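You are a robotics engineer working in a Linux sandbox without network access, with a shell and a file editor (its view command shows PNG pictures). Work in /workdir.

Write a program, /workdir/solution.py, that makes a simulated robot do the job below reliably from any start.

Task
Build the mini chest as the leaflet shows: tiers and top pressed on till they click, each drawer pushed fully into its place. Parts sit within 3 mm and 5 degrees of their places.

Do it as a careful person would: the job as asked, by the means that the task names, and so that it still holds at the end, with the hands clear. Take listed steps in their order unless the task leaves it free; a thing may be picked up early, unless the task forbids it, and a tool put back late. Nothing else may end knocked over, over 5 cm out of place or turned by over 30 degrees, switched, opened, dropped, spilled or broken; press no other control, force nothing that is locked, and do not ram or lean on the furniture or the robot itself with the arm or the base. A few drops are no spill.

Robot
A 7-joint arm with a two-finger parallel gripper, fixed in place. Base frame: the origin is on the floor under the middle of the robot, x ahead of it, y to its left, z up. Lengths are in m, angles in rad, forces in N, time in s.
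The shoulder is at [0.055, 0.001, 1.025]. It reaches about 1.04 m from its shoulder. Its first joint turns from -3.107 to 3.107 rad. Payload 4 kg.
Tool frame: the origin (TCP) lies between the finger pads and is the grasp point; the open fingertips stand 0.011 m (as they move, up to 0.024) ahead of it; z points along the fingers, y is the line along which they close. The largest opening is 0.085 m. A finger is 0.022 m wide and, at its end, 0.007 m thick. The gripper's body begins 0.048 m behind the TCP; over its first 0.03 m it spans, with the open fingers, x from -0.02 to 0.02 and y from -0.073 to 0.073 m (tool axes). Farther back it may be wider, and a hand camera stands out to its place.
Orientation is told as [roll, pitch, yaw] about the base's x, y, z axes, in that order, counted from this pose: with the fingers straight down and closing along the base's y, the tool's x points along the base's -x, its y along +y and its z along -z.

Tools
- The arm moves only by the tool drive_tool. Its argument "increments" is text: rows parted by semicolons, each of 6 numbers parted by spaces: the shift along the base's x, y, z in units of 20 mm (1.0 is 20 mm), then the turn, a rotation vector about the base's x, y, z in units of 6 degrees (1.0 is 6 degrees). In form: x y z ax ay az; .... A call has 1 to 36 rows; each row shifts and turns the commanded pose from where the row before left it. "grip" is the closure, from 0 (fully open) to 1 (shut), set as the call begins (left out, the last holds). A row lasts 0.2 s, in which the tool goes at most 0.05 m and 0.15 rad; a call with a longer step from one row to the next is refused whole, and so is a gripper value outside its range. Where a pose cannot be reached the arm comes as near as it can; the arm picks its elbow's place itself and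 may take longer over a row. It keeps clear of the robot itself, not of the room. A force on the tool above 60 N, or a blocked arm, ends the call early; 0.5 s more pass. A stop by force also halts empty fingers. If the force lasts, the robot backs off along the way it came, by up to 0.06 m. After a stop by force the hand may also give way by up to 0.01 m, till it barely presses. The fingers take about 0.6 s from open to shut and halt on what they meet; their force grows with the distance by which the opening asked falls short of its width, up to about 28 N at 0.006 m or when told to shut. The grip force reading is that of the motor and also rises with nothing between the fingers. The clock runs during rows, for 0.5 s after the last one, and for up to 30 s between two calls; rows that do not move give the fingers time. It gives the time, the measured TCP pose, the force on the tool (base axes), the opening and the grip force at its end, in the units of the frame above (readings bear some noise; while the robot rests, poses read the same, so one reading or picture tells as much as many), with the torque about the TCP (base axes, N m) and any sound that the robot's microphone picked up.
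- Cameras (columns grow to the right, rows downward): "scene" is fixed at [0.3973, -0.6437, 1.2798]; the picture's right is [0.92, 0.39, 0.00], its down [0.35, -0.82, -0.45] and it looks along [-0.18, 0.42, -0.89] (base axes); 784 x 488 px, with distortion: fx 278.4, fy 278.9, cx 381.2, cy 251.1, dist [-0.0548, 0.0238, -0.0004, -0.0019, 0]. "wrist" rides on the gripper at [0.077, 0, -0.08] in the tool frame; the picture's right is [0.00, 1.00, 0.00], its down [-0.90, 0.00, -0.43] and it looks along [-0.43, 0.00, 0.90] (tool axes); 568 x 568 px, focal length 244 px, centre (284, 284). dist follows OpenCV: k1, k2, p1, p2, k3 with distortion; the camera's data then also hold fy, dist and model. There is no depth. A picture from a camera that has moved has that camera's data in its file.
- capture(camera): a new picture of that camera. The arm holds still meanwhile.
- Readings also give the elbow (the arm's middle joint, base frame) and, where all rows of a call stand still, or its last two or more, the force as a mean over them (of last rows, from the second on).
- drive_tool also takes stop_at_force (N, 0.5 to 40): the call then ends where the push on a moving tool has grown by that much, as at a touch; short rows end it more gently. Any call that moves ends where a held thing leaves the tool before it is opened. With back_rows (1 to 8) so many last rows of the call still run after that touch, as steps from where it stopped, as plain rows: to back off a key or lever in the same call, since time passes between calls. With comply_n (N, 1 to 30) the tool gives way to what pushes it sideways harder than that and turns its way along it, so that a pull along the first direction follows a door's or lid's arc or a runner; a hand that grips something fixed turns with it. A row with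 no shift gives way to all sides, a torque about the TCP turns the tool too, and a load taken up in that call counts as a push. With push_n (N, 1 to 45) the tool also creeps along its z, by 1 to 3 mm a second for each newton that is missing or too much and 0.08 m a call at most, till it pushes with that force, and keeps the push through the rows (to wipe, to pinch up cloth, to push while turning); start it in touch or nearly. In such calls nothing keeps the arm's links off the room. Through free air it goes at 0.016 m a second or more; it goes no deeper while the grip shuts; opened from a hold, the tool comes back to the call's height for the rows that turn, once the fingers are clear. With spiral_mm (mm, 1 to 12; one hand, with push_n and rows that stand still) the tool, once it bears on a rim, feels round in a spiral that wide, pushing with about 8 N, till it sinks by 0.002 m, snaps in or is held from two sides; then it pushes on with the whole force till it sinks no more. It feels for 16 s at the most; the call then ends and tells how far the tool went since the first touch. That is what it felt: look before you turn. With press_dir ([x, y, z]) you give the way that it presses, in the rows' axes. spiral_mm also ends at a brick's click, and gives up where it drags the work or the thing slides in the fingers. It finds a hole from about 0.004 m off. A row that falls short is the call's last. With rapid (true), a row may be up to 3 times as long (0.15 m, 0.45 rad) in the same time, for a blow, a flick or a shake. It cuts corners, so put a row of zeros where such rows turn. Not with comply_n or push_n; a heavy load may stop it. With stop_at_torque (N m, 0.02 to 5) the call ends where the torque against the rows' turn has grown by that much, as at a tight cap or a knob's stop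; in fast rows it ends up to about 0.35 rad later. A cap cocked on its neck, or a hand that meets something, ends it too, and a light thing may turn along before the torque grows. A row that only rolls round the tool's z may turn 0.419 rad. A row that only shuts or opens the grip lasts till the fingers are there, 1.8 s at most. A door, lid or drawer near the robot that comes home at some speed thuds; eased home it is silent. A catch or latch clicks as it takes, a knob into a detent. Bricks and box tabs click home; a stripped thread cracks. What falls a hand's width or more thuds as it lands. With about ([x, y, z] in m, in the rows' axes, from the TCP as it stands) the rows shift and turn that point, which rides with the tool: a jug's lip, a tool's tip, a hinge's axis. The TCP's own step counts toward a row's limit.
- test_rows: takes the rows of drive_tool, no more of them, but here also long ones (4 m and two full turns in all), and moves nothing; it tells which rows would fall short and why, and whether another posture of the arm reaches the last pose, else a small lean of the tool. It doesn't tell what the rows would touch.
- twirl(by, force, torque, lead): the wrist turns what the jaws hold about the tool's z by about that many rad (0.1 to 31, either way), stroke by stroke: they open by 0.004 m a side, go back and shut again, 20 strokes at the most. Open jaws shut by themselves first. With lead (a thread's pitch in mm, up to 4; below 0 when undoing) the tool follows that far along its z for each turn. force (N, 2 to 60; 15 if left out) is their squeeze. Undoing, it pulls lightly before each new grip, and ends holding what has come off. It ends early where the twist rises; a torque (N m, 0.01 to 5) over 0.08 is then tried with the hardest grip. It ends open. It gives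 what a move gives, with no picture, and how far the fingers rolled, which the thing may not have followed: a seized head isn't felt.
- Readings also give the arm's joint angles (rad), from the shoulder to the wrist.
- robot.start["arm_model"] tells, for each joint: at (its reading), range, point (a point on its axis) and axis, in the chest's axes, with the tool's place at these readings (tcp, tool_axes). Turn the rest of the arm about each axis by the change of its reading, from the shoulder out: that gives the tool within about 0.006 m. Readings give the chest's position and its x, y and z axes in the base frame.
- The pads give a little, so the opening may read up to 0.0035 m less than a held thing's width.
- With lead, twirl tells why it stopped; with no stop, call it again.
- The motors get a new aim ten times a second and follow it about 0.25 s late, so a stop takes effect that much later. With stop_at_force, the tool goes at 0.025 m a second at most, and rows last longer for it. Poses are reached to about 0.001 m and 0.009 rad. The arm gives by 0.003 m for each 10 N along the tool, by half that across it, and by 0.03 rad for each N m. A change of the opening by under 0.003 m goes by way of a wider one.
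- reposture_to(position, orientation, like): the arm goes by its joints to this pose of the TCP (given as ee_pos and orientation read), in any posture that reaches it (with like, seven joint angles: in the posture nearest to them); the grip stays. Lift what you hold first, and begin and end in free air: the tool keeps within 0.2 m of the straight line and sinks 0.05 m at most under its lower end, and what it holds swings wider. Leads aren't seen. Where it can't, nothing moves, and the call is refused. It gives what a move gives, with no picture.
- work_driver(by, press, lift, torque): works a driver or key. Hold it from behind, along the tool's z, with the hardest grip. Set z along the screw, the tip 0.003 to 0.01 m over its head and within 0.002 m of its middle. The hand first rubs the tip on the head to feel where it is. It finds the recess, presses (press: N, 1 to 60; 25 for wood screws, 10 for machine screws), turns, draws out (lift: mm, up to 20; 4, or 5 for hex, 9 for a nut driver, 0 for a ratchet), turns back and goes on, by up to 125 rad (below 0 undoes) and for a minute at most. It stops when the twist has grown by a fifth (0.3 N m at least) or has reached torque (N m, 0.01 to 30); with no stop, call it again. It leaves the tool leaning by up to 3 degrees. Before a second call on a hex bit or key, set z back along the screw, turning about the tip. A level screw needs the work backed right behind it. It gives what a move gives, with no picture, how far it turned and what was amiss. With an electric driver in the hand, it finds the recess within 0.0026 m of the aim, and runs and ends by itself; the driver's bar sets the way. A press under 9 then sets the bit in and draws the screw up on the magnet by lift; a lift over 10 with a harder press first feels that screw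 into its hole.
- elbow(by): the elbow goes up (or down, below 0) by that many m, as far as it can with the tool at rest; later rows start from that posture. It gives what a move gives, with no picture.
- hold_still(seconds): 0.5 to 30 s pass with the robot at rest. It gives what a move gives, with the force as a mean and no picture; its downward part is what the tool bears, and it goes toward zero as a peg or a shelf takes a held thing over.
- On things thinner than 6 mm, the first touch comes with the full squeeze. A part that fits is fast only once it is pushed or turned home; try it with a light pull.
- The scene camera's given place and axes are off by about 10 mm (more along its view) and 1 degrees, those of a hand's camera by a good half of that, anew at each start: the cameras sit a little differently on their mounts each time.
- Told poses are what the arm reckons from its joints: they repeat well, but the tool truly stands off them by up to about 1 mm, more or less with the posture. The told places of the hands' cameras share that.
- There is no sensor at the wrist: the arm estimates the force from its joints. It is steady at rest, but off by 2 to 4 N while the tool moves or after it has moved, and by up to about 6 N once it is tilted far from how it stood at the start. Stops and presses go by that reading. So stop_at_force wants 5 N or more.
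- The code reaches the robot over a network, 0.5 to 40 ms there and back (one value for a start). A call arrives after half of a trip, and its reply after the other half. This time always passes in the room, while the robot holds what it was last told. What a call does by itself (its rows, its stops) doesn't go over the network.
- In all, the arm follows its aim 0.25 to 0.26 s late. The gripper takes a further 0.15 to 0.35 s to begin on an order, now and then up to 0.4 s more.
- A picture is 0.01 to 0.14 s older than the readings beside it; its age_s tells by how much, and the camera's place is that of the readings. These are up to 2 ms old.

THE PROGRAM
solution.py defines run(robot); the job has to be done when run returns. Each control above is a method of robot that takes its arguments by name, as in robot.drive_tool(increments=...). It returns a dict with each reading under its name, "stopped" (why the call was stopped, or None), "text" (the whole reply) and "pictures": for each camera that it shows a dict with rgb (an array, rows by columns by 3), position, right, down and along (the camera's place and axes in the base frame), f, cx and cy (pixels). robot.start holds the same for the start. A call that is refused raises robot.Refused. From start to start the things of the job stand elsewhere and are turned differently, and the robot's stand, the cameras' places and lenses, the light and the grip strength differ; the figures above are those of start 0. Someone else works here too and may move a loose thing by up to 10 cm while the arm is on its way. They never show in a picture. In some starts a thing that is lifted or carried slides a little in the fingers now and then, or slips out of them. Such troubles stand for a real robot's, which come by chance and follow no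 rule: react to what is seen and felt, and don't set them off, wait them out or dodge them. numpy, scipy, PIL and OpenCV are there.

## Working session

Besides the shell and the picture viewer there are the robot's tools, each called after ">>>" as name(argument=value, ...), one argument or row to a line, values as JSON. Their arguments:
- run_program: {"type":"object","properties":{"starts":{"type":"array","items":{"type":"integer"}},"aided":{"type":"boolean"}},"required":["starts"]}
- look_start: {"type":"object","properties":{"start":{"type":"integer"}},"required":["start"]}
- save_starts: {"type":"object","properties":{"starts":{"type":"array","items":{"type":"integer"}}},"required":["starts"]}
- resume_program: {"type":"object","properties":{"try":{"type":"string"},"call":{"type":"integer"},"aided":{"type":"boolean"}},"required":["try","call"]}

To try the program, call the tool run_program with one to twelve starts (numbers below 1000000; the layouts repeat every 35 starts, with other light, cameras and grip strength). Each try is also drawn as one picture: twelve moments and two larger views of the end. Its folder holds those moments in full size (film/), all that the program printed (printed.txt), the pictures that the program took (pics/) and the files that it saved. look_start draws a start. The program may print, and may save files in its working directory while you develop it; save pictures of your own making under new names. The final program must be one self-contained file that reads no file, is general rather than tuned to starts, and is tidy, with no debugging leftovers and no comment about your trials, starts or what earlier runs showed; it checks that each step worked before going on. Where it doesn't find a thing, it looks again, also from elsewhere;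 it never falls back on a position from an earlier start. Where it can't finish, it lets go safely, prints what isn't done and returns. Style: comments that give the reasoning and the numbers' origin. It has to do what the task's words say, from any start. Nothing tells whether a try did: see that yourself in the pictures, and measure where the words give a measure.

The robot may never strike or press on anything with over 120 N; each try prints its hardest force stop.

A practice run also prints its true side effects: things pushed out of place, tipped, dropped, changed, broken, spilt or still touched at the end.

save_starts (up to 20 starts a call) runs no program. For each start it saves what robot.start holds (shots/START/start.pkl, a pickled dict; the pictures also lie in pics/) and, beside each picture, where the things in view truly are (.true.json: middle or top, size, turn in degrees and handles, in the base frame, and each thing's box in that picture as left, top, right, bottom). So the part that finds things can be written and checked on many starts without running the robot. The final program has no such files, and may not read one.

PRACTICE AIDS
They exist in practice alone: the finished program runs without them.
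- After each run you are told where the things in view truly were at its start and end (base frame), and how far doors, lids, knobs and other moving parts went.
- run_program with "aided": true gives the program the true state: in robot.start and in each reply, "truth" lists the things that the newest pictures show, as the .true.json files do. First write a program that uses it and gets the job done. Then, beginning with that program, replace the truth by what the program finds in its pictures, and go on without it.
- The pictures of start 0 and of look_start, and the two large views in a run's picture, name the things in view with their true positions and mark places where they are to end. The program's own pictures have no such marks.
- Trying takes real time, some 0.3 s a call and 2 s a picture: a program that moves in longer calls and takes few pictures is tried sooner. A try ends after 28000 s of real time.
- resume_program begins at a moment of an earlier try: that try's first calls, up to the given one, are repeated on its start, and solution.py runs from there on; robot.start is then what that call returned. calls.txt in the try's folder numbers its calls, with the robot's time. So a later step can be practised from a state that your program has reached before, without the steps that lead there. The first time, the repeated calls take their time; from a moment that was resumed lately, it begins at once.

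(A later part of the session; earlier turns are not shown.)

```bash
cd /workdir; sed -n 330,600p src/e_job.py; cat dev/hook.py; cat dev/build.sh; dev/build.sh dev
```

```text
            others.append((self.held.shape.solid, view.tool @ self.in_hand))
        return others

    def track_chest(self, view, scatter=spread(1.5, 1.2, 1.2, 0.15, 0.15, 0.4)):
        """The plinth has play in its jig, and the arm's own error differs with its posture."""
        found = fit(view, self.bench.built, self.bench.chest, scatter, self.before_chest(view))
        if found.quality > GOOD_FIT:
            self.bench.chest = found.pose

    def click_on(self, seat):
        """Lines the held part up with the pegs, lowers it onto them and presses till it clicks."""
        def tool(height, aside=np.eye(4)):
            return self.carrying(self.bench.chest @ aside @ raised(seat, height))

        snaps = self.arm.snaps
        # The holes leave the pegs less than a millimetre, so later tries feel around by that much.
        for x, y in ((0, 0), (0, 0), (1, 0), (-1, 0), (0, 1), (0, -1)):
            aside = shift(x * MM, y * MM)
            self.travel(tool(PEG_HEIGHT + 12 * MM), [tool(0)])
            view = self.arm.view()
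            self.measure_held(view)
            self.track_chest(view)
            # On the pegs the part comes to rest 1 mm high, and some 5 N take it the rest of the way.
            for height in (PEG_HEIGHT + 6 * MM, PEG_HEIGHT + 2 * MM, 1 * MM):
                self.move(tool(height, aside), step=4 * MM)
            if self.arm.miss(tool(1 * MM, aside)) < 2.5 * MM:
                for depth in (6 * MM, 10 * MM):
                    if self.arm.snaps == snaps:
                        self.arm.press(depth)
            if self.arm.snaps > snaps:
                return
            self.move(raised(self.arm.tool, 20 * MM))
        raise Trouble(f"the {self.held} does not click on")

    def stack(self, kind, colour):
        bench = self.bench
        seat = shift(z=bench.height)
        parts = [part for part in bench.loose if (part.kind, part.colour) == (kind, colour)]
        self.fetch(parts, [bench.chest @ raised(seat, PEG_HEIGHT + gap) for gap in (12 * MM, 0)])
        self.click_on(seat)
        part = self.let_go()
        bench.loose.remove(part)
        bench.built = bench.built.joined(part.shape, seat[:3, 3])
        bench.height += TIER_HEIGHT
        self.arm.move(backed_off(self.arm.tool, 45 * MM))

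    # -- drawers --

    def look_at_chest(self):
        """From the front and above, the hand leaning as it does with a drawer."""
        chest = self.bench.chest
        self.travel(within_reach(chest @ shift(0, -0.1, 0.2) @ pointing(np.pi / 2, 22 * DEG)), opening=MAX_GAP)
        view = self.look()
        self.track_chest(view)
        return view

    def clear_lane(self, home, colour):
        """Moves aside what lies in the way to this bay, and returns the drawers to choose from.

        A drawer that belongs in the bay may stay, and is then the only choice.
        """
        lane = LANES * (0.6, 1, 1) + home[:3, 3] * (1, 0, 1) - (0, 0, 8 * MM)
        for _ in range(len(self.bench.loose) + 1):
            inside = [part for part in self.bench.placed()
                      if clearance(apply(part.pose, part.shape.skin), [(self.bench.chest, lane)]) < 0]
            wrong = [part for part in inside if part.colour != colour]
            if not wrong and len(inside) < 2:
                return inside or [part for part in self.bench.loose if part.colour == colour]
            self.relocate(wrong or inside, [grip for grip in self.grips["drawer"] if grip.final and grip.lean > 20 * DEG])
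        raise Trouble("the way to the bay stays blocked")

    def depth_in_bay(self):
        """How far the back of the held drawer is behind the chest's face."""
        drawer = inverse(self.bench.chest) @ self.arm.tool @ self.in_hand
        return apply(drawer, np.array([0, DRAWER_HALF, 15 * MM]))[1] + HALF_DEPTH

    def chest_tilt(self, view):
        """How far the chest is tipped back over its hind edge."""
        def match(tilt):
            T = self.bench.chest @ shift(y=HALF_DEPTH) @ turn("x", -tilt) @ shift(y=-HALF_DEPTH)
            return Edges(view, self.bench.built, T, self.before_chest(view), 3).nearest(1.5)[1].mean()

        return max(np.arange(0, 6, 0.25) * DEG, key=match)

    def withdraw(self, distance):
        self.arm.move(shift(*-distance * self.bench.chest[:3, 1]) @ self.arm.tool, step=10 * MM)

    def enter(self, home):
        """Lines the held drawer up with its bay and puts it half in."""
        def tool(gap, aside=np.eye(4)):
            return self.carrying(self.bench.chest @ aside @ drawn_out(home, gap))

        self.travel(raised(tool(STAGING), 20 * MM), [tool(STAGING), tool(-INSERTION)])
        self.go(tool(STAGING), stop_at_force=TOUCH)
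        # Rounded edges guide a drawer in from about 1.5 mm off, so later tries feel around by that much.
        for x, z in ((0, 0), (0, 0), (1.5, 0), (-1.5, 0), (0, 1.5), (0, -1.5)):
            aside = shift(x * MM, 0, z * MM)
            view = self.arm.view()
            self.measure_held(view)
            # The drawer hides most of the chest, so this view counts for less than the look before it.
            self.track_chest(view, spread(0.5, 0.5, 0.4, 0.1, 0.1, 0.2))
            if not self.arm.can_follow([tool(STAGING)], [tool(-INSERTION)]):
                raise Trouble(f"the arm cannot line the {self.held} up with its bay")
            for gap in (9, 6, 3):
                self.move(tool(gap * MM, aside), step=10 * MM)
            # A drawer that misses may tip the chest before it is felt, so a picture has to tell.
            stopped = self.move(tool(-6 * MM, aside), stop_at_force=6, step=2 * MM)
            if not stopped and self.chest_tilt(self.arm.view()) * (home[2, 3] + 15 * MM) < 2.5 * MM:
                self.move(tool(-INSERTION, aside), stop_at_force=TOUCH, step=5 * MM)
                if self.arm.miss(tool(-INSERTION, aside)) < 6 * MM:
                    return
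            self.withdraw(self.depth_in_bay() + STAGING)
        raise Trouble(f"the {self.held} does not go into its bay")

    def insert(self, home, colour):
        bench = self.bench
        parts = self.clear_lane(home, colour)
        self.fetch(parts, [bench.chest @ drawn_out(home, gap) for gap in (STAGING, -INSERTION)])
        part = self.held
        try:
            self.enter(home)
        except Trouble:
            # Whatever comes next starts upwards, so the hand first has to come out of the bay.
            there = offset(bench.chest @ home, self.arm.tool @ self.in_hand)
            depth = self.depth_in_bay()
            if np.abs(there[[0, 2]]).max() > 10 * MM or depth < 0:
                raise
            self.withdraw(depth + STAGING)
            if self.held:
                raise
        bench.loose.remove(part)
        bench.drawers.append((part, home))
        if self.held:
            self.let_go()
            self.push_home(home, self.grip.lean, home[1, 3] - drawn_out(home, -INSERTION)[1, 3], 1.5 * MM)

    def fingertip_at(self, point, lean=PUSH_LEAN):
        """The tool pose that has the leading edge of the shut fingers at this point of the chest."""
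        return self.bench.chest @ shift(*point) @ pointing(np.pi / 2, lean) @ shift(11 * MM, 0, -tip_ahead(0))

    def push_home(self, home, lean, out, beyond):
        """Pushes the knob with shut fingers, from `out` before its place to `beyond` it."""
        def tool(y):
            return self.fingertip_at(home[:3, 3] + KNOB + (0, y, 0), lean)

        self.go(tool(-out - 8 * MM), step=15 * MM)
        self.arm.set_fingers(0)
        if not self.move(tool(-4 * MM), stop_at_force=TOUCH, step=5 * MM):
            self.move(tool(beyond), stop_at_force=6, step=1.5 * MM)
        self.withdraw(20 * MM)

    def standing_out(self, view, part, home):
        """How far a drawer stands out of its place; infinite if its edges do not show."""
        chest = self.bench.chest
        others = [(self.bench.built.solid, chest)]
        fits = [fit(view, part.shape, chest @ home @ shift(y=-out), spread(0.7, 4, 0.7, 0.5, 0.5, 0.5), others)
                for out in np.array([0, 10, 20, 30, 40]) * MM]
        found = max(fits, key=lambda found: found.quality)
        return -offset(chest @ home, found.pose)[1] if found.quality > GOOD_FIT else np.inf

    def close(self, part, home, view):
        """Checks in the view that the drawer is home, and pushes again if not. Returns the last view."""
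        bench = self.bench
        for beyond in (2.5 * MM, 3.5 * MM, None):
            if filling(view, part.shape, bench.chest @ home, [(bench.built.solid, bench.chest)]) < 0.5:
                bench.drawers = [entry for entry in bench.drawers if entry[0] is not part]
                bench.loose.append(part)
                raise Trouble(f"the {part} is not in its bay")
            out = self.standing_out(view, part, home)
            if out < 2 * MM:
                return view
            if beyond:
                out = min(out, 2 * DRAWER_HALF)
                self.travel(self.fingertip_at(home[:3, 3] + KNOB - (0, out + 12 * MM, 0)), opening=0)
                self.push_home(home, PUSH_LEAN, out, beyond)
                view = self.look_at_chest()
        raise Trouble(f"the {part} does not go fully home")

    def fill(self, row, side, colour):
        home = shift(side * BAY_X, DRAWER_HOME, PLINTH_HEIGHT + row * TIER_HEIGHT + BAY_FLOOR)
        if not any(np.allclose(home, place) for _, place in self.bench.drawers):
            self.insert(home, colour)
        self.close(*self.bench.drawers[-1], self.look_at_chest())

    def finish(self):
        """Presses again where a joint may have let go, then checks all drawers once more.

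        A joint clicks only when its own part is pressed: the top on its divider, a tier
        through the knob of a drawer.
        """
        bench = self.bench
        # Where the fingers' leading edge is when their slanted end touches.
        points = [np.array([0, 15 * MM, bench.built.bounds[1, 2] + 11 * MM])]
        points += [home[:3, 3] + KNOB + (0, 7 * MM, 10 * MM) for _, home in bench.drawers[::-2]]
        for point in points:
            if self.arm.snaps - self.arm.pops < JOINTS:
                before = self.fingertip_at(np.array([point[0], -80 * MM, point[2] + 5 * MM]))
                self.travel(before, opening=0)
                self.go(self.fingertip_at(point + (0, 0, 5 * MM)), self.fingertip_at(point), step=10 * MM)
                self.arm.press(5 * MM)
                self.go(self.fingertip_at(point + (0, 0, 5 * MM)), before, step=10 * MM)
        view = self.look_at_chest()
        for part, home in bench.drawers:
            view = self.close(part, home, view)
        if self.arm.snaps - self.arm.pops < JOINTS:
            raise Trouble("a joint was heard to let go and does not click again")

    # -- the whole --

    def set_aside(self):
        self.held.pose = self.arm.tool @ self.in_hand
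        self.put_down(self.spots_for(self.held, self.bench.spots(self.held), [self.grip]))

    def recover(self, thorough):
        """Puts down what the hand holds, finds what is lost, and if `thorough` sees all parts anew."""
        if self.held:
            self.set_aside()
        if self.arm.contorted:
            self.straighten()
        if thorough:
            for part in self.bench.loose:
                part.sure = False
        self.survey()

    def persist(self, name, step, *arguments):
        for attempt in range(12):
            try:
                if self.bench and step != self.calibrate:
                    self.recover(thorough=attempt % 4 == 3)
                step(*arguments)
                return True
            except (Trouble, self.robot.Refused) as trouble:
                print(f"{name}: {trouble}")
        return False

    def give_up(self):
        """Sets down what the hand still holds, and lifts the hand clear."""
        with contextlib.suppress(Trouble, self.robot.Refused):
            if self.held:
                self.set_aside()
        with contextlib.suppress(Trouble, self.robot.Refused):
            if self.held:
                self.put_down([])
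        self.arm.move(raised(self.arm.tool, 80 * MM), stop_at_force=TOUCH)

    def build(self):
        steps = [("finding the plinth", self.calibrate)]
        steps += [(f"{row[0]} tier", self.stack, "tier", row[0]) for row in LEAFLET]
        steps += [("top", self.stack, "top", "white"), ("look at the chest", self.look_at_chest)]
        steps += [(f"{('left', 'right')[side > 0]} drawer of row {row + 1}", self.fill, row, side, colour)
                  for row in range(3) for side, colour in zip((-1, 1), LEAFLET[row][1:])]
        steps.append(("last check", self.finish))
        for done, step in enumerate(steps):
            if not self.persist(*step):
                self.give_up()
                print("Not done:", ", ".join(name for name, *_ in steps[done:]))
                return
        print("The chest is built.")


def run(robot):
    Builder(robot).build()


# ======================= development hook =======================
import pickle as _pk, time as _tm, traceback as _tb
_LOG=open('log.txt','w'); _V=[]; _B=[None]
def _log(*a):
    b=_B[0]; print('%6.1f'%(b.arm.reading.get('time',0) if b else 0),*a,file=_LOG); _LOG.flush()
def _p(T,ref=None):
    b=_B[0]
    if ref is None: ref=b.bench.jig if b.bench else np.eye(4)
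    D=inverse(ref)@T; e=Rotation.from_matrix(D[:3,:3]).as_euler('xyz',degrees=True)
    return '(%.1f %.1f %.1f | %.1f %.1f %.1f)'%(*(D[:3,3]*1000),*e)
_print=print
def print(*a,**k):
    if 'file' not in k: _log('PRINT',*a)
    _print(*a,**k)
_view=Arm.view
def _v(self):
    v=_view(self); v.index=len(_V); _V.append(dict(tool=v.tool,gap=v.gap,camera=v.camera,fits=[],pic={k:x for k,x in v.picture.items() if k!='rgb'})); _log('view',v.index); return v
Arm.view=_v
_H=[]; _li=Arm._listen
def _l(self,reply):
    if reply.get('heard'): _H.append(str(reply['heard'])); _log('HEARD',reply['heard'])
    return _li(self,reply)
Arm._listen=_l
_mv=Arm.move
def _m(self,*path,**o):
    t=_tm.time(); _H.clear(); r=_mv(self,*path,**o); R=self.reading
    b=_B[0]; ref=b.bench.jig[:3,:3] if b.bench else np.eye(3)
    _log('  move',len(path),{k:(round(v,4) if isinstance(v,float) else v) for k,v in o.items()},'at',np.round((ref.T@(self.tool[:3,3]-(b.bench.jig[:3,3] if b.bench else 0)))*1000,1),'err',np.round(ref.T@(self.tool[:3,3]-path[-1][:3,3])*1000,1),'F',np.round(ref.T@np.array(R['ft_force']),1),'gap',R['finger_gap'],'q',np.round(R['joint angles'],1)[[2,4,5,6]],' '.join(_H).upper(),(r or '')[:70],'%.1fs'%(_tm.time()-t))
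    return r
Arm.move=_m
_cf=Arm.can_follow
def _c(self,path,then=()):
    t=_tm.time(); r=_cf(self,path,then); _log('  test',r,'%.1fs'%(_tm.time()-t)); return r
Arm.can_follow=_c
def _wrap(cls,name,after=None,before=None):
    f=getattr(cls,name)
    def g(self,*a,**k):
        if before: before(self,*a,**k)
        r=f(self,*a,**k)
        if after: after(self,r,*a,**k)
        return r
    setattr(cls,name,g)
def _rec(view,tag,shape,f):
    if hasattr(view,'index'): _V[view.index]['fits'].append((tag,(shape.solid,shape.tints,shape.points,shape.along),f.pose,f.quality))
_wrap(Bench,'_measure',lambda s,r,view,part,g,sc:(_log('    meas',part,'q %.2f vis %.2f fill %.2f'%(r.quality,r.visible,filling(view,part.shape,r.pose,s.hiders(part))),_p(r.pose,s.jig),'search' if sc is ROUGH else ''),_rec(view,str(part),part.shape,r)))
_wrap(Builder,'take',before=lambda s,part,grip,way:_log('TAKE',part,_p(part.pose),'grip w',round(grip.width*1000),'lean',round(grip.lean/DEG,1),'final',grip.final))
_wrap(Builder,'put_down',before=lambda s,spots:_log('PUT',s.held,[_p(x) for x in spots]))
_fit=fit; _all=[]
def fit(*a,**k):
    r=_fit(*a,**k); _all.append(r); return r
_mh=Builder.measure_held
def _h(s,view):
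    _all.clear()
    try: _mh(s,view)
    finally:
        f=max(_all,key=lambda f:f.quality); _log('    held q %.2f vis %.2f'%f[1:],_p(inverse(view.tool)@f.pose,inverse(s.grip.pose)),'in chest',_p(f.pose,s.bench.chest),['%.2f'%x.quality for x in _all]); _rec(view,'held',s.held.shape,f)
Builder.measure_held=_h
_wrap(Builder,'track_chest',lambda s,r,view,*a:(_log('    chest q %.2f vis %.2f'%_all[-1][1:],_p(_all[-1].pose)),_rec(view,'chest',s.bench.built,_all[-1])))
_wrap(Builder,'chest_tilt',lambda s,r,view:_log('    TILT %.2f'%(r/DEG)))
_wrap(Builder,'standing_out',lambda s,r,view,part,home:_log('OUT',part,round(r*1000,1),'fill %.2f'%filling(view,part.shape,s.bench.chest@home,[(s.bench.built.solid,s.bench.chest)])))
_wrap(Arm,'reposture',lambda s,r,g:_log('REPOSTURE',r,s.reading['joint angles'],s.reading['stopped'],round(s.miss(g)*1000)))
_wrap(Arm,'press',before=lambda s,d:_log('PRESS',d))
_wrap(Builder,'calibrate',lambda s,r:_log('CAL',_p(s.bench.jig,np.eye(4)),_p(s.arm.mount,_M0[0])))
_wrap(Builder,'persist',before=lambda s,name,*a:_log('STEP',name,'cpu %.0f wall %.0f'%(_tm.process_time(),_tm.time()-_T0)))
_tr=[0]; _MAXTR=14
def print(*a,**k):
    if 'file' not in k:
        _log('PRINT',*a)
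        if ': ' in str(a[0]) and 'Traceback' not in str(a[0]):
            _tr[0]+=1
            if _tr[0]>_MAXTR: raise RuntimeError('too many troubles')
    _print(*a,**k)
np.set_printoptions(suppress=True)
_M0=[None]; _T0=_tm.time()
def run(robot):
    b=_B[0]=Builder(robot); _M0[0]=b.arm.mount
    try: b.build()
    except Exception as e: _log(_tb.format_exc()); _print('EXC',repr(e))
    _log('JOINTS',b.arm.snaps,b.arm.pops); _print('joints',b.arm.snaps,b.arm.pops)
    _log('END cpu %.0f wall %.0f'%(_tm.process_time(),_tm.time()-_T0))
    _pk.dump(_V,open('views.pkl','wb'))
#!/bin/bash
cd /workdir; if [ "$1" = final ]; then cat src/*.py > solution.py; else cat src/*.py dev/hook.py $2 > solution.py; fi; python3 -m py_compile solution.py && wc -l solution.py
1715 solution.py
```

>>> run_program(
  starts=[9,23,27,28,29,30,31,32,33,34],
)

```text
start 9: the program ran to its end; ended at 518 s after 306 calls; force stops 0; side effects: none; picture: runs/029_start9/film.png
truly, at the start (base frame, m): little yellow drawer middle [0.272, -0.807, 0.744], turned 163.0 degrees; little white drawer middle [0.453, -0.262, 0.744], turned -127.0 degrees; little orange drawer middle [0.377, -0.392, 0.744], turned -1.0 degrees; little yellow drawer middle [0.527, -0.159, 0.744], turned -45.0 degrees; little white drawer middle [-0.007, -0.651, 0.742], turned -75.0 degrees; little orange drawer middle [0.087, -0.742, 0.742], turned -106.0 degrees; purple drawer tier middle [0.185, -0.536, 0.752], turned -27.0 degrees; teal drawer tier middle [0.622, -0.264, 0.752], turned -32.0 degrees; pink drawer tier middle [0.31, -0.645, 0.752], turned -135.0 degrees; trinket top middle [0.543, -0.38, 0.738], turned -45.0 degrees; blue project board middle [0.378, -0.47, 0.729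], turned -135.0 degrees; drawer plinth middle [0.421, -0.512, 0.739], turned -135.0 degrees
truly, at the end (base frame, m): little yellow drawer middle [0.395, -0.529, 0.801], turned -135.0 degrees; little white drawer middle [0.395, -0.53, 0.761], turned -135.0 degrees; little orange drawer middle [0.438, -0.487, 0.801], turned -135.0 degrees; little yellow drawer middle [0.438, -0.487, 0.761], turned -135.0 degrees; little white drawer middle [0.438, -0.487, 0.842], turned -135.0 degrees; little orange drawer middle [0.395, -0.529, 0.842], turned -135.0 degrees; purple drawer tier middle [0.422, -0.513, 0.766], turned -135.0 degrees; teal drawer tier middle [0.422, -0.513, 0.806], turned -135.0 degrees; pink drawer tier middle [0.422, -0.513, 0.846], turned -135.0 degrees; trinket top middle [0.422, -0.513, 0.872], turned 45.0 degrees; blue project board middle [0.379, -0.47, 0.729], turned -135.0 degrees; drawer plinth middle [0.422, -0.513, 0.739], turned -135.0 degrees; mini chest leaflet middle [0.575, -0.669, 0.853], turned -133.0 degrees
The chest is built.
joints 4 0

start 23: the program ran to its end; ended at 483 s after 303 calls; force stops 0; side effects: none; picture: runs/029_start23/film.png
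truly, at the start (base frame, m): little yellow drawer middle [0.369, -0.733, 0.742], turned -180.0 degrees; little white drawer middle [0.546, -0.202, 0.744], turned 12.0 degrees; little orange drawer middle [0.7, -0.12, 0.744], turned -45.0 degrees; little yellow drawer middle [0.583, -0.072, 0.744], turned -77.0 degrees; little white drawer middle [0.446, -0.318, 0.744], turned 51.0 degrees; little orange drawer middle [0.286, -0.471, 0.744], turned 101.0 degrees; purple drawer tier middle [0.145, -0.549, 0.752], turned 30.0 degrees; teal drawer tier middle [0.771, -0.217, 0.752], turned -63.0 degrees; pink drawer tier middle [0.416, -0.539, 0.752], turned -135.0 degrees; trinket top middle [0.651, -0.304, 0.738], turned -45.0 degrees; blue project board middle [0.485, -0.364, 0.729], turned -135.0 degrees; drawer plinth middle [0.527, -0.406, 0.739], turned -135.0 degrees
truly, at the end (base frame, m): little yellow drawer middle [0.501, -0.423, 0.801], turned -135.0 degrees; little white drawer middle [0.544, -0.38, 0.842], turned -135.0 degrees; little orange drawer middle [0.501, -0.423, 0.842], turned -135.0 degrees; little yellow drawer middle [0.544, -0.38, 0.761], turned -135.0 degrees; little white drawer middle [0.501, -0.424, 0.761], turned -135.0 degrees; little orange drawer middle [0.544, -0.38, 0.801], turned -135.0 degrees; purple drawer tier middle [0.527, -0.407, 0.766], turned -135.0 degrees; teal drawer tier middle [0.527, -0.407, 0.806], turned -135.0 degrees; pink drawer tier middle [0.527, -0.407, 0.846], turned -135.0 degrees; trinket top middle [0.527, -0.407, 0.872], turned 45.0 degrees; blue project board middle [0.485, -0.364, 0.729], turned -135.0 degrees; drawer plinth middle [0.527, -0.407, 0.739], turned -135.0 degrees; mini chest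 leaflet middle [0.67, -0.565, 0.853], turned -136.0 degrees
right drawer of row 3: the orange drawer lies otherwise than it seemed
The chest is built.
joints 4 0

start 27: the program ran to its end; ended at 550 s after 334 calls; force stops 0; side effects: none; picture: runs/029_start27/film.png
truly, at the start (base frame, m): little yellow drawer middle [0.274, -0.731, 0.744], turned -32.0 degrees; little white drawer middle [0.39, -0.375, 0.744], turned -25.0 degrees; little orange drawer middle [0.352, -0.29, 0.744], turned 132.0 degrees; little yellow drawer middle [0.66, -0.27, 0.744], turned -3.0 degrees; little white drawer middle [0.114, -0.594, 0.744], turned 135.0 degrees; little orange drawer middle [0.188, -0.656, 0.744], turned 8.0 degrees; purple drawer tier middle [0.261, -0.469, 0.752], turned 148.0 degrees; teal drawer tier middle [0.762, -0.355, 0.749], turned 28.0 degrees; pink drawer tier middle [0.345, -0.609, 0.752], turned -135.0 degrees; trinket top middle [0.58, -0.375, 0.738], turned -45.0 degrees
truly, at the end (base frame, m): little yellow drawer middle [0.43, -0.494, 0.801], turned -135.0 degrees; little white drawer middle [0.431, -0.494, 0.761], turned -135.0 degrees; little orange drawer middle [0.474, -0.451, 0.801], turned -135.0 degrees; little yellow drawer middle [0.473, -0.451, 0.761], turned -135.0 degrees; little white drawer middle [0.474, -0.451, 0.842], turned -135.0 degrees; little orange drawer middle [0.43, -0.494, 0.842], turned -135.0 degrees; purple drawer tier middle [0.457, -0.478, 0.766], turned -135.0 degrees; teal drawer tier middle [0.457, -0.478, 0.806], turned -135.0 degrees; pink drawer tier middle [0.457, -0.478, 0.846], turned -135.0 degrees; trinket top middle [0.457, -0.478, 0.872], turned 45.0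 degrees; blue project board middle [0.414, -0.435, 0.729], turned -135.0 degrees; drawer plinth middle [0.457, -0.478, 0.739], turned -135.0 degrees; mini chest leaflet middle [0.61, -0.658, 0.853], turned -133.0 degrees
The chest is built.
joints 4 0

start 28: the program ran to its end; ended at 514 s after 326 calls; force stops 0; side effects: none; picture: runs/029_start28/film.png
truly, at the start (base frame, m): little yellow drawer middle [0.198, -0.751, 0.74], turned 1.0 degrees; little white drawer middle [0.415, -0.275, 0.744], turned -160.0 degrees; little orange drawer middle [0.687, -0.15, 0.744], turned -59.0 degrees; little yellow drawer middle [0.508, -0.208, 0.744], turned 145.0 degrees; little white drawer middle [0.093, -0.589, 0.744], turned 151.0 degrees; little orange drawer middle [0.176, -0.498, 0.744], turned 145.0 degrees; purple drawer tier middle [0.281, -0.386, 0.752], turned -117.0 degrees; teal drawer tier middle [0.788, -0.326, 0.75], turned 150.0 degrees; pink drawer tier middle [0.38, -0.574, 0.752], turned -135.0 degrees; trinket top middle [0.593, -0.301, 0.738], turned 54.0 degrees; blue project board middle [0.449, -0.4, 0.729], turned -135.0 degrees; drawer plinth middle [0.491, -0.442, 0.739], turned -135.0 degrees
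truly, at the end (base frame, m): little yellow drawer middle [0.466, -0.459, 0.801], turned -135.0 degrees; little white drawer middle [0.509, -0.415, 0.842], turned -135.0 degrees; little orange drawer middle [0.466, -0.459, 0.842], turned -135.0 degrees; little yellow drawer middle [0.509, -0.416, 0.761], turned -135.0 degrees; little white drawer middle [0.466, -0.458, 0.761], turned -135.0 degrees; little orange drawer middle [0.509, -0.415, 0.801], turned -135.0 degrees; purple drawer tier middle [0.492, -0.442, 0.766], turned -135.0 degrees; teal drawer tier middle [0.492, -0.442, 0.806], turned -135.0 degrees; pink drawer tier middle [0.492, -0.442, 0.846], turned -135.0 degrees; trinket top middle [0.492, -0.442, 0.872], turned -135.0 degrees; blue project board middle [0.449, -0.4, 0.729], turned -135.0 degrees; drawer plinth middle [0.492, -0.442, 0.739], turned -135.0 degrees; mini chest leaflet middle [0.636, -0.623, 0.853], turned -138.0 degrees
teal tier: no grip reaches the teal tier
left drawer of row 3: the white drawer does not sit in the fingers as it was taken
The chest is built.
joints 4 0

start 29: the program ran to its end; ended at 544 s after 333 calls; force stops 0; side effects: none; picture: runs/029_start29/film.png
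truly, at the start (base frame, m): little yellow drawer middle [0.379, -0.705, 0.743], turned 144.0 degrees; little white drawer middle [0.56, -0.109, 0.744], turned 129.0 degrees; little orange drawer middle [0.7, -0.12, 0.744], turned -45.0 degrees; little yellow drawer middle [0.643, -0.025, 0.744], turned 101.0 degrees; little white drawer middle [0.113, -0.55, 0.742], turned -87.0 degrees; little orange drawer middle [0.255, -0.594, 0.744], turned 135.0 degrees; purple drawer tier middle [0.308, -0.38, 0.752], turned -88.0 degrees; teal drawer tier middle [0.814, -0.214, 0.752], turned -38.0 degrees; pink drawer tier middle [0.418, -0.518, 0.752], turned -132.0 degrees; trinket top middle [0.651, -0.304, 0.738], turned -45.0 degrees; blue project board middle [0.485, -0.364, 0.729], turned -135.0 degrees; drawer plinth middle [0.527, -0.406, 0.739], turned -135.0 degrees
truly, at the end (base frame, m): little yellow drawer middle [0.501, -0.423, 0.801], turned -135.0 degrees; little white drawer middle [0.502, -0.423, 0.761], turned -135.0 degrees; little orange drawer middle [0.502, -0.423, 0.842], turned -135.0 degrees; little yellow drawer middle [0.544, -0.38, 0.761], turned -135.0 degrees; little white drawer middle [0.544, -0.38, 0.842], turned -135.0 degrees; little orange drawer middle [0.544, -0.38, 0.801], turned -135.0 degrees; purple drawer tier middle [0.528, -0.407, 0.766], turned -135.0 degrees; teal drawer tier middle [0.528, -0.407, 0.806], turned -135.0 degrees; pink drawer tier middle [0.528, -0.407, 0.846], turned -135.0 degrees; trinket top middle [0.528, -0.407, 0.872], turned 45.0 degrees; blue project board middle [0.485, -0.364, 0.729], turned -135.0 degrees; drawer plinth middle [0.528, -0.407, 0.739], turned -135.0 degrees; mini chest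 leaflet middle [0.671, -0.567, 0.853], turned -134.0 degrees
left drawer of row 1: the yellow drawer lies otherwise than it seemed
left drawer of row 1: the yellow drawer lies otherwise than it seemed
right drawer of row 2: the yellow drawer slipped out of the fingers
right drawer of row 2: the yellow drawer does not sit in the fingers as it was taken
The chest is built.
joints 4 0

start 30: the program ran to its end; ended at 480 s after 280 calls; force stops 0; side effects: none; picture: runs/029_start30/film.png
truly, at the start (base frame, m): little yellow drawer middle [0.607, -0.38, 0.744], turned -8.0 degrees; little white drawer middle [0.385, 0.101, 0.744], turned -33.0 degrees; little orange drawer middle [0.48, 0.21, 0.744], turned 0.0 degrees; little yellow drawer middle [0.355, 0.235, 0.744], turned -173.0 degrees; little white drawer middle [0.364, -0.429, 0.744], turned 84.0 degrees; little orange drawer middle [0.544, -0.554, 0.735], turned -90.0 degrees; purple drawer tier middle [0.469, -0.318, 0.752], turned 15.0 degrees; teal drawer tier middle [0.688, 0.185, 0.749], turned 97.0 degrees; pink drawer tier middle [0.386, -0.116, 0.752], turned 71.0 degrees; trinket top middle [0.516, 0.042, 0.738], turned -89.0 degrees; blue project board middle [0.5, -0.115, 0.729], turned -90.0 degrees; drawer plinth middle [0.56, -0.115, 0.739], turned -90.0 degrees; mini chest leaflet middle [0.792, -0.133, 0.853], turned -90.0 degrees
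truly, at the end (base frame, m): little yellow drawer middle [0.554, -0.145, 0.801], turned -90.0 degrees; little white drawer middle [0.554, -0.085, 0.842], turned -90.0 degrees; little orange drawer middle [0.554, -0.084, 0.801], turned -90.0 degrees; little yellow drawer middle [0.554, -0.084, 0.761], turned -90.0 degrees; little white drawer middle [0.554, -0.145, 0.761], turned -90.0 degrees; little orange drawer middle [0.554, -0.146, 0.842], turned -90.0 degrees; purple drawer tier middle [0.561, -0.115, 0.766], turned -90.0 degrees; teal drawer tier middle [0.561, -0.115, 0.806], turned -90.0 degrees; pink drawer tier middle [0.561, -0.115, 0.846], turned -90.0 degrees; trinket top middle [0.561, -0.115, 0.872], turned 90.0 degrees; blue project board middle [0.5, -0.115, 0.729], turned -90.0 degrees; drawer plinth middle [0.561, -0.115, 0.739], turned -90.0 degrees; mini chest leaflet middle [0.792, -0.133, 0.853], turned -90.0 degrees
purple tier: the purple tier lies otherwise than it seemed
The chest is built.
joints 4 0

start 31: the program ran to its end; ended at 370 s after 233 calls; force stops 0; side effects: none; picture: runs/029_start31/film.png
truly, at the start (base frame, m): little yellow drawer middle [0.385, -0.775, 0.743], turned -96.0 degrees; little white drawer middle [0.525, -0.22, 0.744], turned 126.0 degrees; little orange drawer middle [0.725, -0.189, 0.744], turned 126.0 degrees; little yellow drawer middle [0.663, -0.099, 0.744], turned 166.0 degrees; little white drawer middle [0.235, -0.478, 0.744], turned -33.0 degrees; little orange drawer middle [0.33, -0.561, 0.744], turned -45.0 degrees; purple drawer tier middle [0.441, -0.373, 0.752], turned -59.0 degrees; teal drawer tier middle [0.801, -0.245, 0.752], turned -135.0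 degrees; pink drawer tier middle [0.451, -0.574, 0.752], turned -135.0 degrees; trinket top middle [0.686, -0.339, 0.738], turned -45.0 degrees; blue project board middle [0.52, -0.399, 0.729], turned -135.0 degrees; drawer plinth middle [0.562, -0.442, 0.739], turned -135.0 degrees
truly, at the end (base frame, m): little yellow drawer middle [0.385, -0.775, 0.743], turned -96.0 degrees; little white drawer middle [0.553, -0.211, 0.744], turned 135.0 degrees; little orange drawer middle [0.725, -0.189, 0.744], turned 126.0 degrees; little yellow drawer middle [0.579, -0.417, 0.761], turned -135.0 degrees; little white drawer middle [0.536, -0.459, 0.761], turned -135.0 degrees; little orange drawer middle [0.579, -0.416, 0.801], turned -135.0 degrees; purple drawer tier middle [0.562, -0.443, 0.766], turned -135.0 degrees; teal drawer tier middle [0.562, -0.443, 0.806], turned -135.0 degrees; pink drawer tier middle [0.562, -0.443, 0.846], turned -135.0 degrees; trinket top middle [0.562, -0.443, 0.872], turned 45.0 degrees; blue project board middle [0.52, -0.399, 0.729], turned -135.0 degrees; drawer plinth middle [0.562, -0.443, 0.739], turned -135.0 degrees
right drawer of row 2: no grip reaches the yellow drawer
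right drawer of row 2: no grip reaches the yellow drawer
right drawer of row 2: no grip reaches the yellow drawer
right drawer of row 2: no grip reaches the yellow drawer
right drawer of row 2: no grip reaches the yellow drawer
right drawer of row 2: no grip reaches the yellow drawer
right drawer of row 2: no grip reaches the yellow drawer
right drawer of row 2: no grip reaches the yellow drawer
right drawer of row 2: no grip reaches the yellow drawer
right drawer of row 2: no grip reaches the yellow drawer
right drawer of row 2: no grip reaches the yellow drawer
right drawer of row 2: no grip reaches the yellow drawer
Not done: right drawer of row 2, left drawer of row 3, right drawer of row 3, last check
joints 4 0

start 32: the program ran to its end; ended at 493 s after 295 calls; force stops 0; side effects: none; picture: runs/029_start32/film.png
truly, at the start (base frame, m): little yellow drawer middle [-0.016, -0.8, 0.735], turned 58.0 degrees; little white drawer middle [0.267, -0.297, 0.744], turned -77.0 degrees; little orange drawer middle [0.523, -0.226, 0.744], turned -45.0 degrees; little yellow drawer middle [0.439, -0.169, 0.744], turned -150.0 degrees; little white drawer middle [-0.02, -0.586, 0.744], turned -63.0 degrees; little orange drawer middle [0.169, -0.872, 0.74], turned -62.0 degrees; purple drawer tier middle [0.172, -0.479, 0.752], turned -114.0 degrees; teal drawer tier middle [0.614, -0.342, 0.752], turned -53.0 degrees; pink drawer tier middle [0.131, -0.708, 0.752], turned -163.0 degrees; trinket top middle [0.466, -0.389, 0.738], turned 141.0 degrees; drawer plinth middle [0.35, -0.513, 0.739], turned -135.0 degrees; blue project board middle [0.308, -0.47, 0.729], turned -135.0 degrees; mini chest leaflet middle [0.498, -0.665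, 0.853], turned -135.0 degrees
truly, at the end (base frame, m): little yellow drawer middle [0.325, -0.529, 0.801], turned -135.0 degrees; little white drawer middle [0.324, -0.529, 0.761], turned -135.0 degrees; little orange drawer middle [0.367, -0.487, 0.801], turned -135.0 degrees; little yellow drawer middle [0.367, -0.487, 0.761], turned -135.0 degrees; little white drawer middle [0.367, -0.487, 0.842], turned -135.0 degrees; little orange drawer middle [0.325, -0.53, 0.842], turned -135.0 degrees; purple drawer tier middle [0.351, -0.513, 0.766], turned -135.0 degrees; teal drawer tier middle [0.351, -0.513, 0.806], turned -135.0 degrees; pink drawer tier middle [0.351, -0.513, 0.846], turned -135.0 degrees; trinket top middle [0.351, -0.513, 0.872], turned -135.0 degrees; blue project board middle [0.308, -0.47, 0.729], turned -135.0 degrees; drawer plinth middle [0.351, -0.513, 0.739], turned -135.0 degrees; mini chest leaflet middle [0.498, -0.665, 0.853], turned -135.0 degrees
The chest is built.
joints 4 0

start 33: the program ran to its end; ended at 502 s after 297 calls; force stops 0; side effects: none; picture: runs/029_start33/film.png
truly, at the start (base frame, m): little yellow drawer middle [0.202, -0.716, 0.744], turned 39.0 degrees; little white drawer middle [0.285, -0.323, 0.744], turned 33.0 degrees; little orange drawer middle [0.558, -0.12, 0.744], turned -45.0 degrees; little yellow drawer middle [0.463, -0.062, 0.744], turned -14.0 degrees; little white drawer middle [0.032, -0.678, 0.735], turned 20.0 degrees; little orange drawer middle [0.111, -0.572, 0.744], turned 128.0 degrees; purple drawer tier middle [0.152, -0.418, 0.752], turned 134.0 degrees; teal drawer tier middle [0.651, -0.206, 0.752], turned -66.0 degrees; pink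 drawer tier middle [0.275, -0.539, 0.752], turned -135.0 degrees; trinket top middle [0.509, -0.304, 0.738], turned -45.0 degrees; blue project board middle [0.343, -0.364, 0.729], turned -135.0 degrees; drawer plinth middle [0.386, -0.406, 0.739], turned -135.0 degrees; mini chest leaflet middle [0.537, -0.589, 0.853], turned -133.0 degrees
truly, at the end (base frame, m): little yellow drawer middle [0.36, -0.423, 0.801], turned -135.0 degrees; little white drawer middle [0.359, -0.424, 0.761], turned -135.0 degrees; little orange drawer middle [0.403, -0.38, 0.801], turned -135.0 degrees; little yellow drawer middle [0.402, -0.381, 0.761], turned -135.0 degrees; little white drawer middle [0.403, -0.381, 0.842], turned -135.0 degrees; little orange drawer middle [0.359, -0.424, 0.842], turned -135.0 degrees; purple drawer tier middle [0.386, -0.407, 0.766], turned -135.0 degrees; teal drawer tier middle [0.386, -0.407, 0.806], turned -135.0 degrees; pink drawer tier middle [0.386, -0.407, 0.846], turned -135.0 degrees; trinket top middle [0.386, -0.407, 0.872], turned 45.0 degrees; blue project board middle [0.343, -0.364, 0.729], turned -135.0 degrees; drawer plinth middle [0.386, -0.407, 0.739], turned -135.0 degrees; mini chest leaflet middle [0.537, -0.589, 0.853], turned -133.0 degrees
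The chest is built.
joints 4 0

start 34: the program ran to its end; ended at 541 s after 347 calls; force stops 0; side effects: none; picture: runs/029_start34/film.png
truly, at the start (base frame, m): little yellow drawer middle [0.293, -0.699, 0.744], turned 103.0 degrees; little white drawer middle [0.419, -0.282, 0.744], turned -117.0 degrees; little orange drawer middle [0.654, -0.111, 0.744], turned 36.0 degrees; little yellow drawer middle [0.597, -0.018, 0.744], turned -45.0 degrees; little white drawer middle [0.095, -0.623, 0.735], turned 95.0 degrees; little orange drawer middle [0.171, -0.487, 0.744], turned -33.0 degrees; purple drawer tier middle [0.264, -0.37, 0.752], turned 179.0 degrees; teal drawer tier middle [0.775, -0.215, 0.752], turned -101.0 degrees; pink drawer tier middle [0.381, -0.503, 0.752], turned -135.0 degrees; trinket top middle [0.48, -0.145, 0.738], turned -35.0 degrees; blue project board middle [0.449, -0.329, 0.729], turned -135.0 degrees; drawer plinth middle [0.492, -0.371, 0.739], turned -135.0 degrees; mini chest leaflet middle [0.64, -0.519, 0.853], turned -135.0 degrees
truly, at the end (base frame, m): little yellow drawer middle [0.467, -0.387, 0.801], turned -135.0 degrees; little white drawer middle [0.509, -0.345, 0.842], turned -135.0 degrees; little orange drawer middle [0.509, -0.345, 0.801], turned -135.0 degrees; little yellow drawer middle [0.509, -0.345, 0.761], turned -135.0 degrees; little white drawer middle [0.466, -0.387, 0.761], turned -135.0 degrees; little orange drawer middle [0.466, -0.388, 0.842], turned -135.0 degrees; purple drawer tier middle [0.492, -0.371, 0.766], turned -135.0 degrees; teal drawer tier middle [0.492, -0.371, 0.806], turned -135.0 degrees; pink drawer tier middle [0.492, -0.371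, 0.846], turned -135.0 degrees; trinket top middle [0.492, -0.371, 0.872], turned 45.0 degrees; blue project board middle [0.449, -0.329, 0.729], turned -135.0 degrees; drawer plinth middle [0.492, -0.371, 0.739], turned -135.0 degrees; mini chest leaflet middle [0.64, -0.519, 0.853], turned -135.0 degrees
teal tier: the teal tier does not click on
The chest is built.
joints 4 0
```

```bash
cd /workdir; grep -n "STEP\|PRINT\|TAKE\|PUT" runs/029_start31/log.txt | cut -c1-200; grep "meas yellow" runs/029_start31/log.txt | tail -12 | cut -c1-200; cat dev/show.py; cat dev/t21.py
```

```text
1:   0.0 STEP finding the plinth cpu 6 wall 9
43:  28.8 STEP purple tier cpu 13 wall 48
88:  60.3 TAKE purple tier (37.6 -134.8 0.7 | -0.1 -0.0 75.5) grip w 5 lean 0.0 final True
106:  84.8 STEP teal tier cpu 17 wall 115
109:  84.8 TAKE teal tier (-307.6 29.7 -0.2 | 0.2 0.1 0.0) grip w 5 lean -25.0 final True
131: 112.3 STEP pink tier cpu 18 wall 149
134: 112.3 TAKE pink tier (172.0 15.2 0.1 | 0.2 0.0 0.0) grip w 5 lean -5.0 final True
155: 135.9 STEP top cpu 19 wall 181
158: 135.9 TAKE white top (-159.5 14.2 0.0 | 0.1 0.1 -89.9) grip w 5 lean 0.0 final True
179: 161.4 STEP look at the chest cpu 19 wall 213
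186: 164.9 STEP left drawer of row 1 cpu 20 wall 218
188: 164.9 TAKE white drawer (-125.0 -185.4 0.2 | -0.0 -0.1 -99.6) grip w 54 lean 10.0 final True
195: 176.6 PUT white drawer ['(-150.0 -170.0 0.0 | 0.0 0.0 -90.0)', '(-150.0 -170.0 0.0 | 0.0 0.0 180.0)', '(-150.0 -148.0 0.0 | 0.0 0.0 0.0)', '(-150.0 -60.0 0.0 | 0.0 0.0 -90.0)']
203: 184.3 TAKE yellow drawer (-308.8 -169.0 0.2 | 0.0 -0.0 -59.1) grip w 54 lean 22.5 final True
237: 218.6 STEP right drawer of row 1 cpu 22 wall 282
240: 218.6 TAKE white drawer (252.4 -207.7 0.1 | -0.0 0.0 102.2) grip w 54 lean 22.5 final True
274: 260.7 STEP left drawer of row 2 cpu 24 wall 340
277: 260.7 TAKE orange drawer (243.4 -80.3 0.0 | 0.0 0.0 90.2) grip w 54 lean 10.0 final True
310: 303.6 STEP right drawer of row 2 cpu 25 wall 393
311: 303.6 PRINT right drawer of row 2: no grip reaches the yellow drawer
318: 311.8 PRINT right drawer of row 2: no grip reaches the yellow drawer
325: 314.8 PRINT right drawer of row 2: no grip reaches the yellow drawer
341: 323.2 PRINT right drawer of row 2: no grip reaches the yellow drawer
348: 329.4 PRINT right drawer of row 2: no grip reaches the yellow drawer
355: 332.4 PRINT right drawer of row 2: no grip reaches the yellow drawer
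362: 335.3 PRINT right drawer of row 2: no grip reaches the yellow drawer
379: 343.7 PRINT right drawer of row 2: no grip reaches the yellow drawer
386: 350.1 PRINT right drawer of row 2: no grip reaches the yellow drawer
393: 353.1 PRINT right drawer of row 2: no grip reaches the yellow drawer
400: 356.2 PRINT right drawer of row 2: no grip reaches the yellow drawer
416: 364.8 PRINT right drawer of row 2: no grip reaches the yellow drawer
418: 370.3 PRINT Not done: right drawer of row 2, left drawer of row 3, right drawer of row 3, last check
 350.1     meas yellow drawer q 0.80 vis 0.87 fill 0.99 (357.6 111.9 -1.3 | -6.7 5.3 38.7) search
 350.1     meas yellow drawer q 0.43 vis 0.96 fill 0.91 (368.9 98.0 1.0 | -5.1 5.4 39.2) search
 350.1     meas yellow drawer q 0.44 vis 0.58 fill 0.95 (337.5 134.6 -0.1 | -3.8 -5.3 -137.6) search
 353.1     meas yellow drawer q 0.82 vis 0.87 fill 0.99 (357.7 111.9 -1.3 | -6.6 5.3 38.7) search
 353.1     meas yellow drawer q 0.41 vis 0.98 fill 0.91 (371.0 95.3 1.4 | 6.8 -5.4 -141.4) search
 353.1     meas yellow drawer q 0.43 vis 0.56 fill 0.94 (334.2 139.1 -1.7 | -0.6 -5.4 -139.0) search
 356.2     meas yellow drawer q 0.82 vis 0.87 fill 0.99 (358.1 111.9 -1.2 | -6.5 5.3 38.7) search
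 356.2     meas yellow drawer q 0.38 vis 1.00 fill 0.87 (376.3 89.9 1.4 | 2.9 -5.4 -139.8) search
 356.2     meas yellow drawer q 0.43 vis 0.55 fill 0.94 (334.4 139.8 -1.9 | 0.4 -5.3 -139.5) search
 359.2     meas yellow drawer q 0.82 vis 0.87 fill 0.99 (358.0 112.4 -0.8 | -6.5 5.2 38.7) search
 359.2     meas yellow drawer q 0.41 vis 0.98 fill 0.89 (374.0 92.9 1.8 | 3.9 -5.3 -140.3) search
 359.2     meas yellow drawer q 0.44 vis 0.56 fill 0.94 (335.1 138.8 -0.9 | -1.2 -5.2 -138.6) search
# usage: show.py RUN i,j,k cols scale
exec(open('/workdir/dev/util.py').read())
def load(run):
    V=pickle.load(open(run+'/views.pkl','rb')); F=sorted(glob.glob(run+'/pics/*_wrist.png'),key=lambda f:int(os.path.basename(f).split('_')[0]))[1:]
    def get(i):
        d=V[i]; pic=dict(d['pic'],rgb=cv2.imread(F[i])[:,:,::-1].copy()); return View(pic,d['camera'],d['tool'],d['gap'])
    return V,get
if __name__=='__main__':
    run=glob.glob('/workdir/runs/'+sys.argv[1]+'*')[0]; V,get=load(run); ims=[]; k=float(sys.argv[4]) if len(sys.argv)>4 else 1
    for i in map(int,sys.argv[2].split(',')):
        v=get(i); fits=V[i]['fits'] if len(sys.argv)<6 else []
        hid=lambda tag:[(s[0],T) for t,s,T,q in fits if t!=tag and t in('held','chest')]
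        im=draw(v,[(Shape(*s),T,'%.2f'%q,hid(t)) for t,s,T,q in fits if q>.3],max(k,1),mask=False); cv2.putText(im,str(i),(5,25),0,.9,(0,0,255),2); ims.append(im)
    mont(ims,int(sys.argv[3]),'/workdir/dev/a.jpg',min(k,1))
exec(open('/workdir/dev/util.py').read())
for k in ('tier','top','drawer'):
    t=time.time(); G=grips_for(k); print(k,len(G),'%.1fs'%(time.time()-t))
    rows={}
    for g in G:
        tip=(g.pose@shift(z=tip_ahead(g.width)))[:3,3]*1000
        if heading_of(g.pose)<91*DEG and heading_of(g.pose)>-1*DEG and g.lean>=0 or (k=='tier' and abs(tip[0])<1 and abs(heading_of(g.pose)-np.pi/2)<.1): rows.setdefault((round(tip[0]),round(tip[1]),round(g.width*1000)),[]).append('%d:%.0f'%(round(g.lean/DEG),tip[2]))
    for r,v in rows.items(): print('  ',r,' '.join(v))
```

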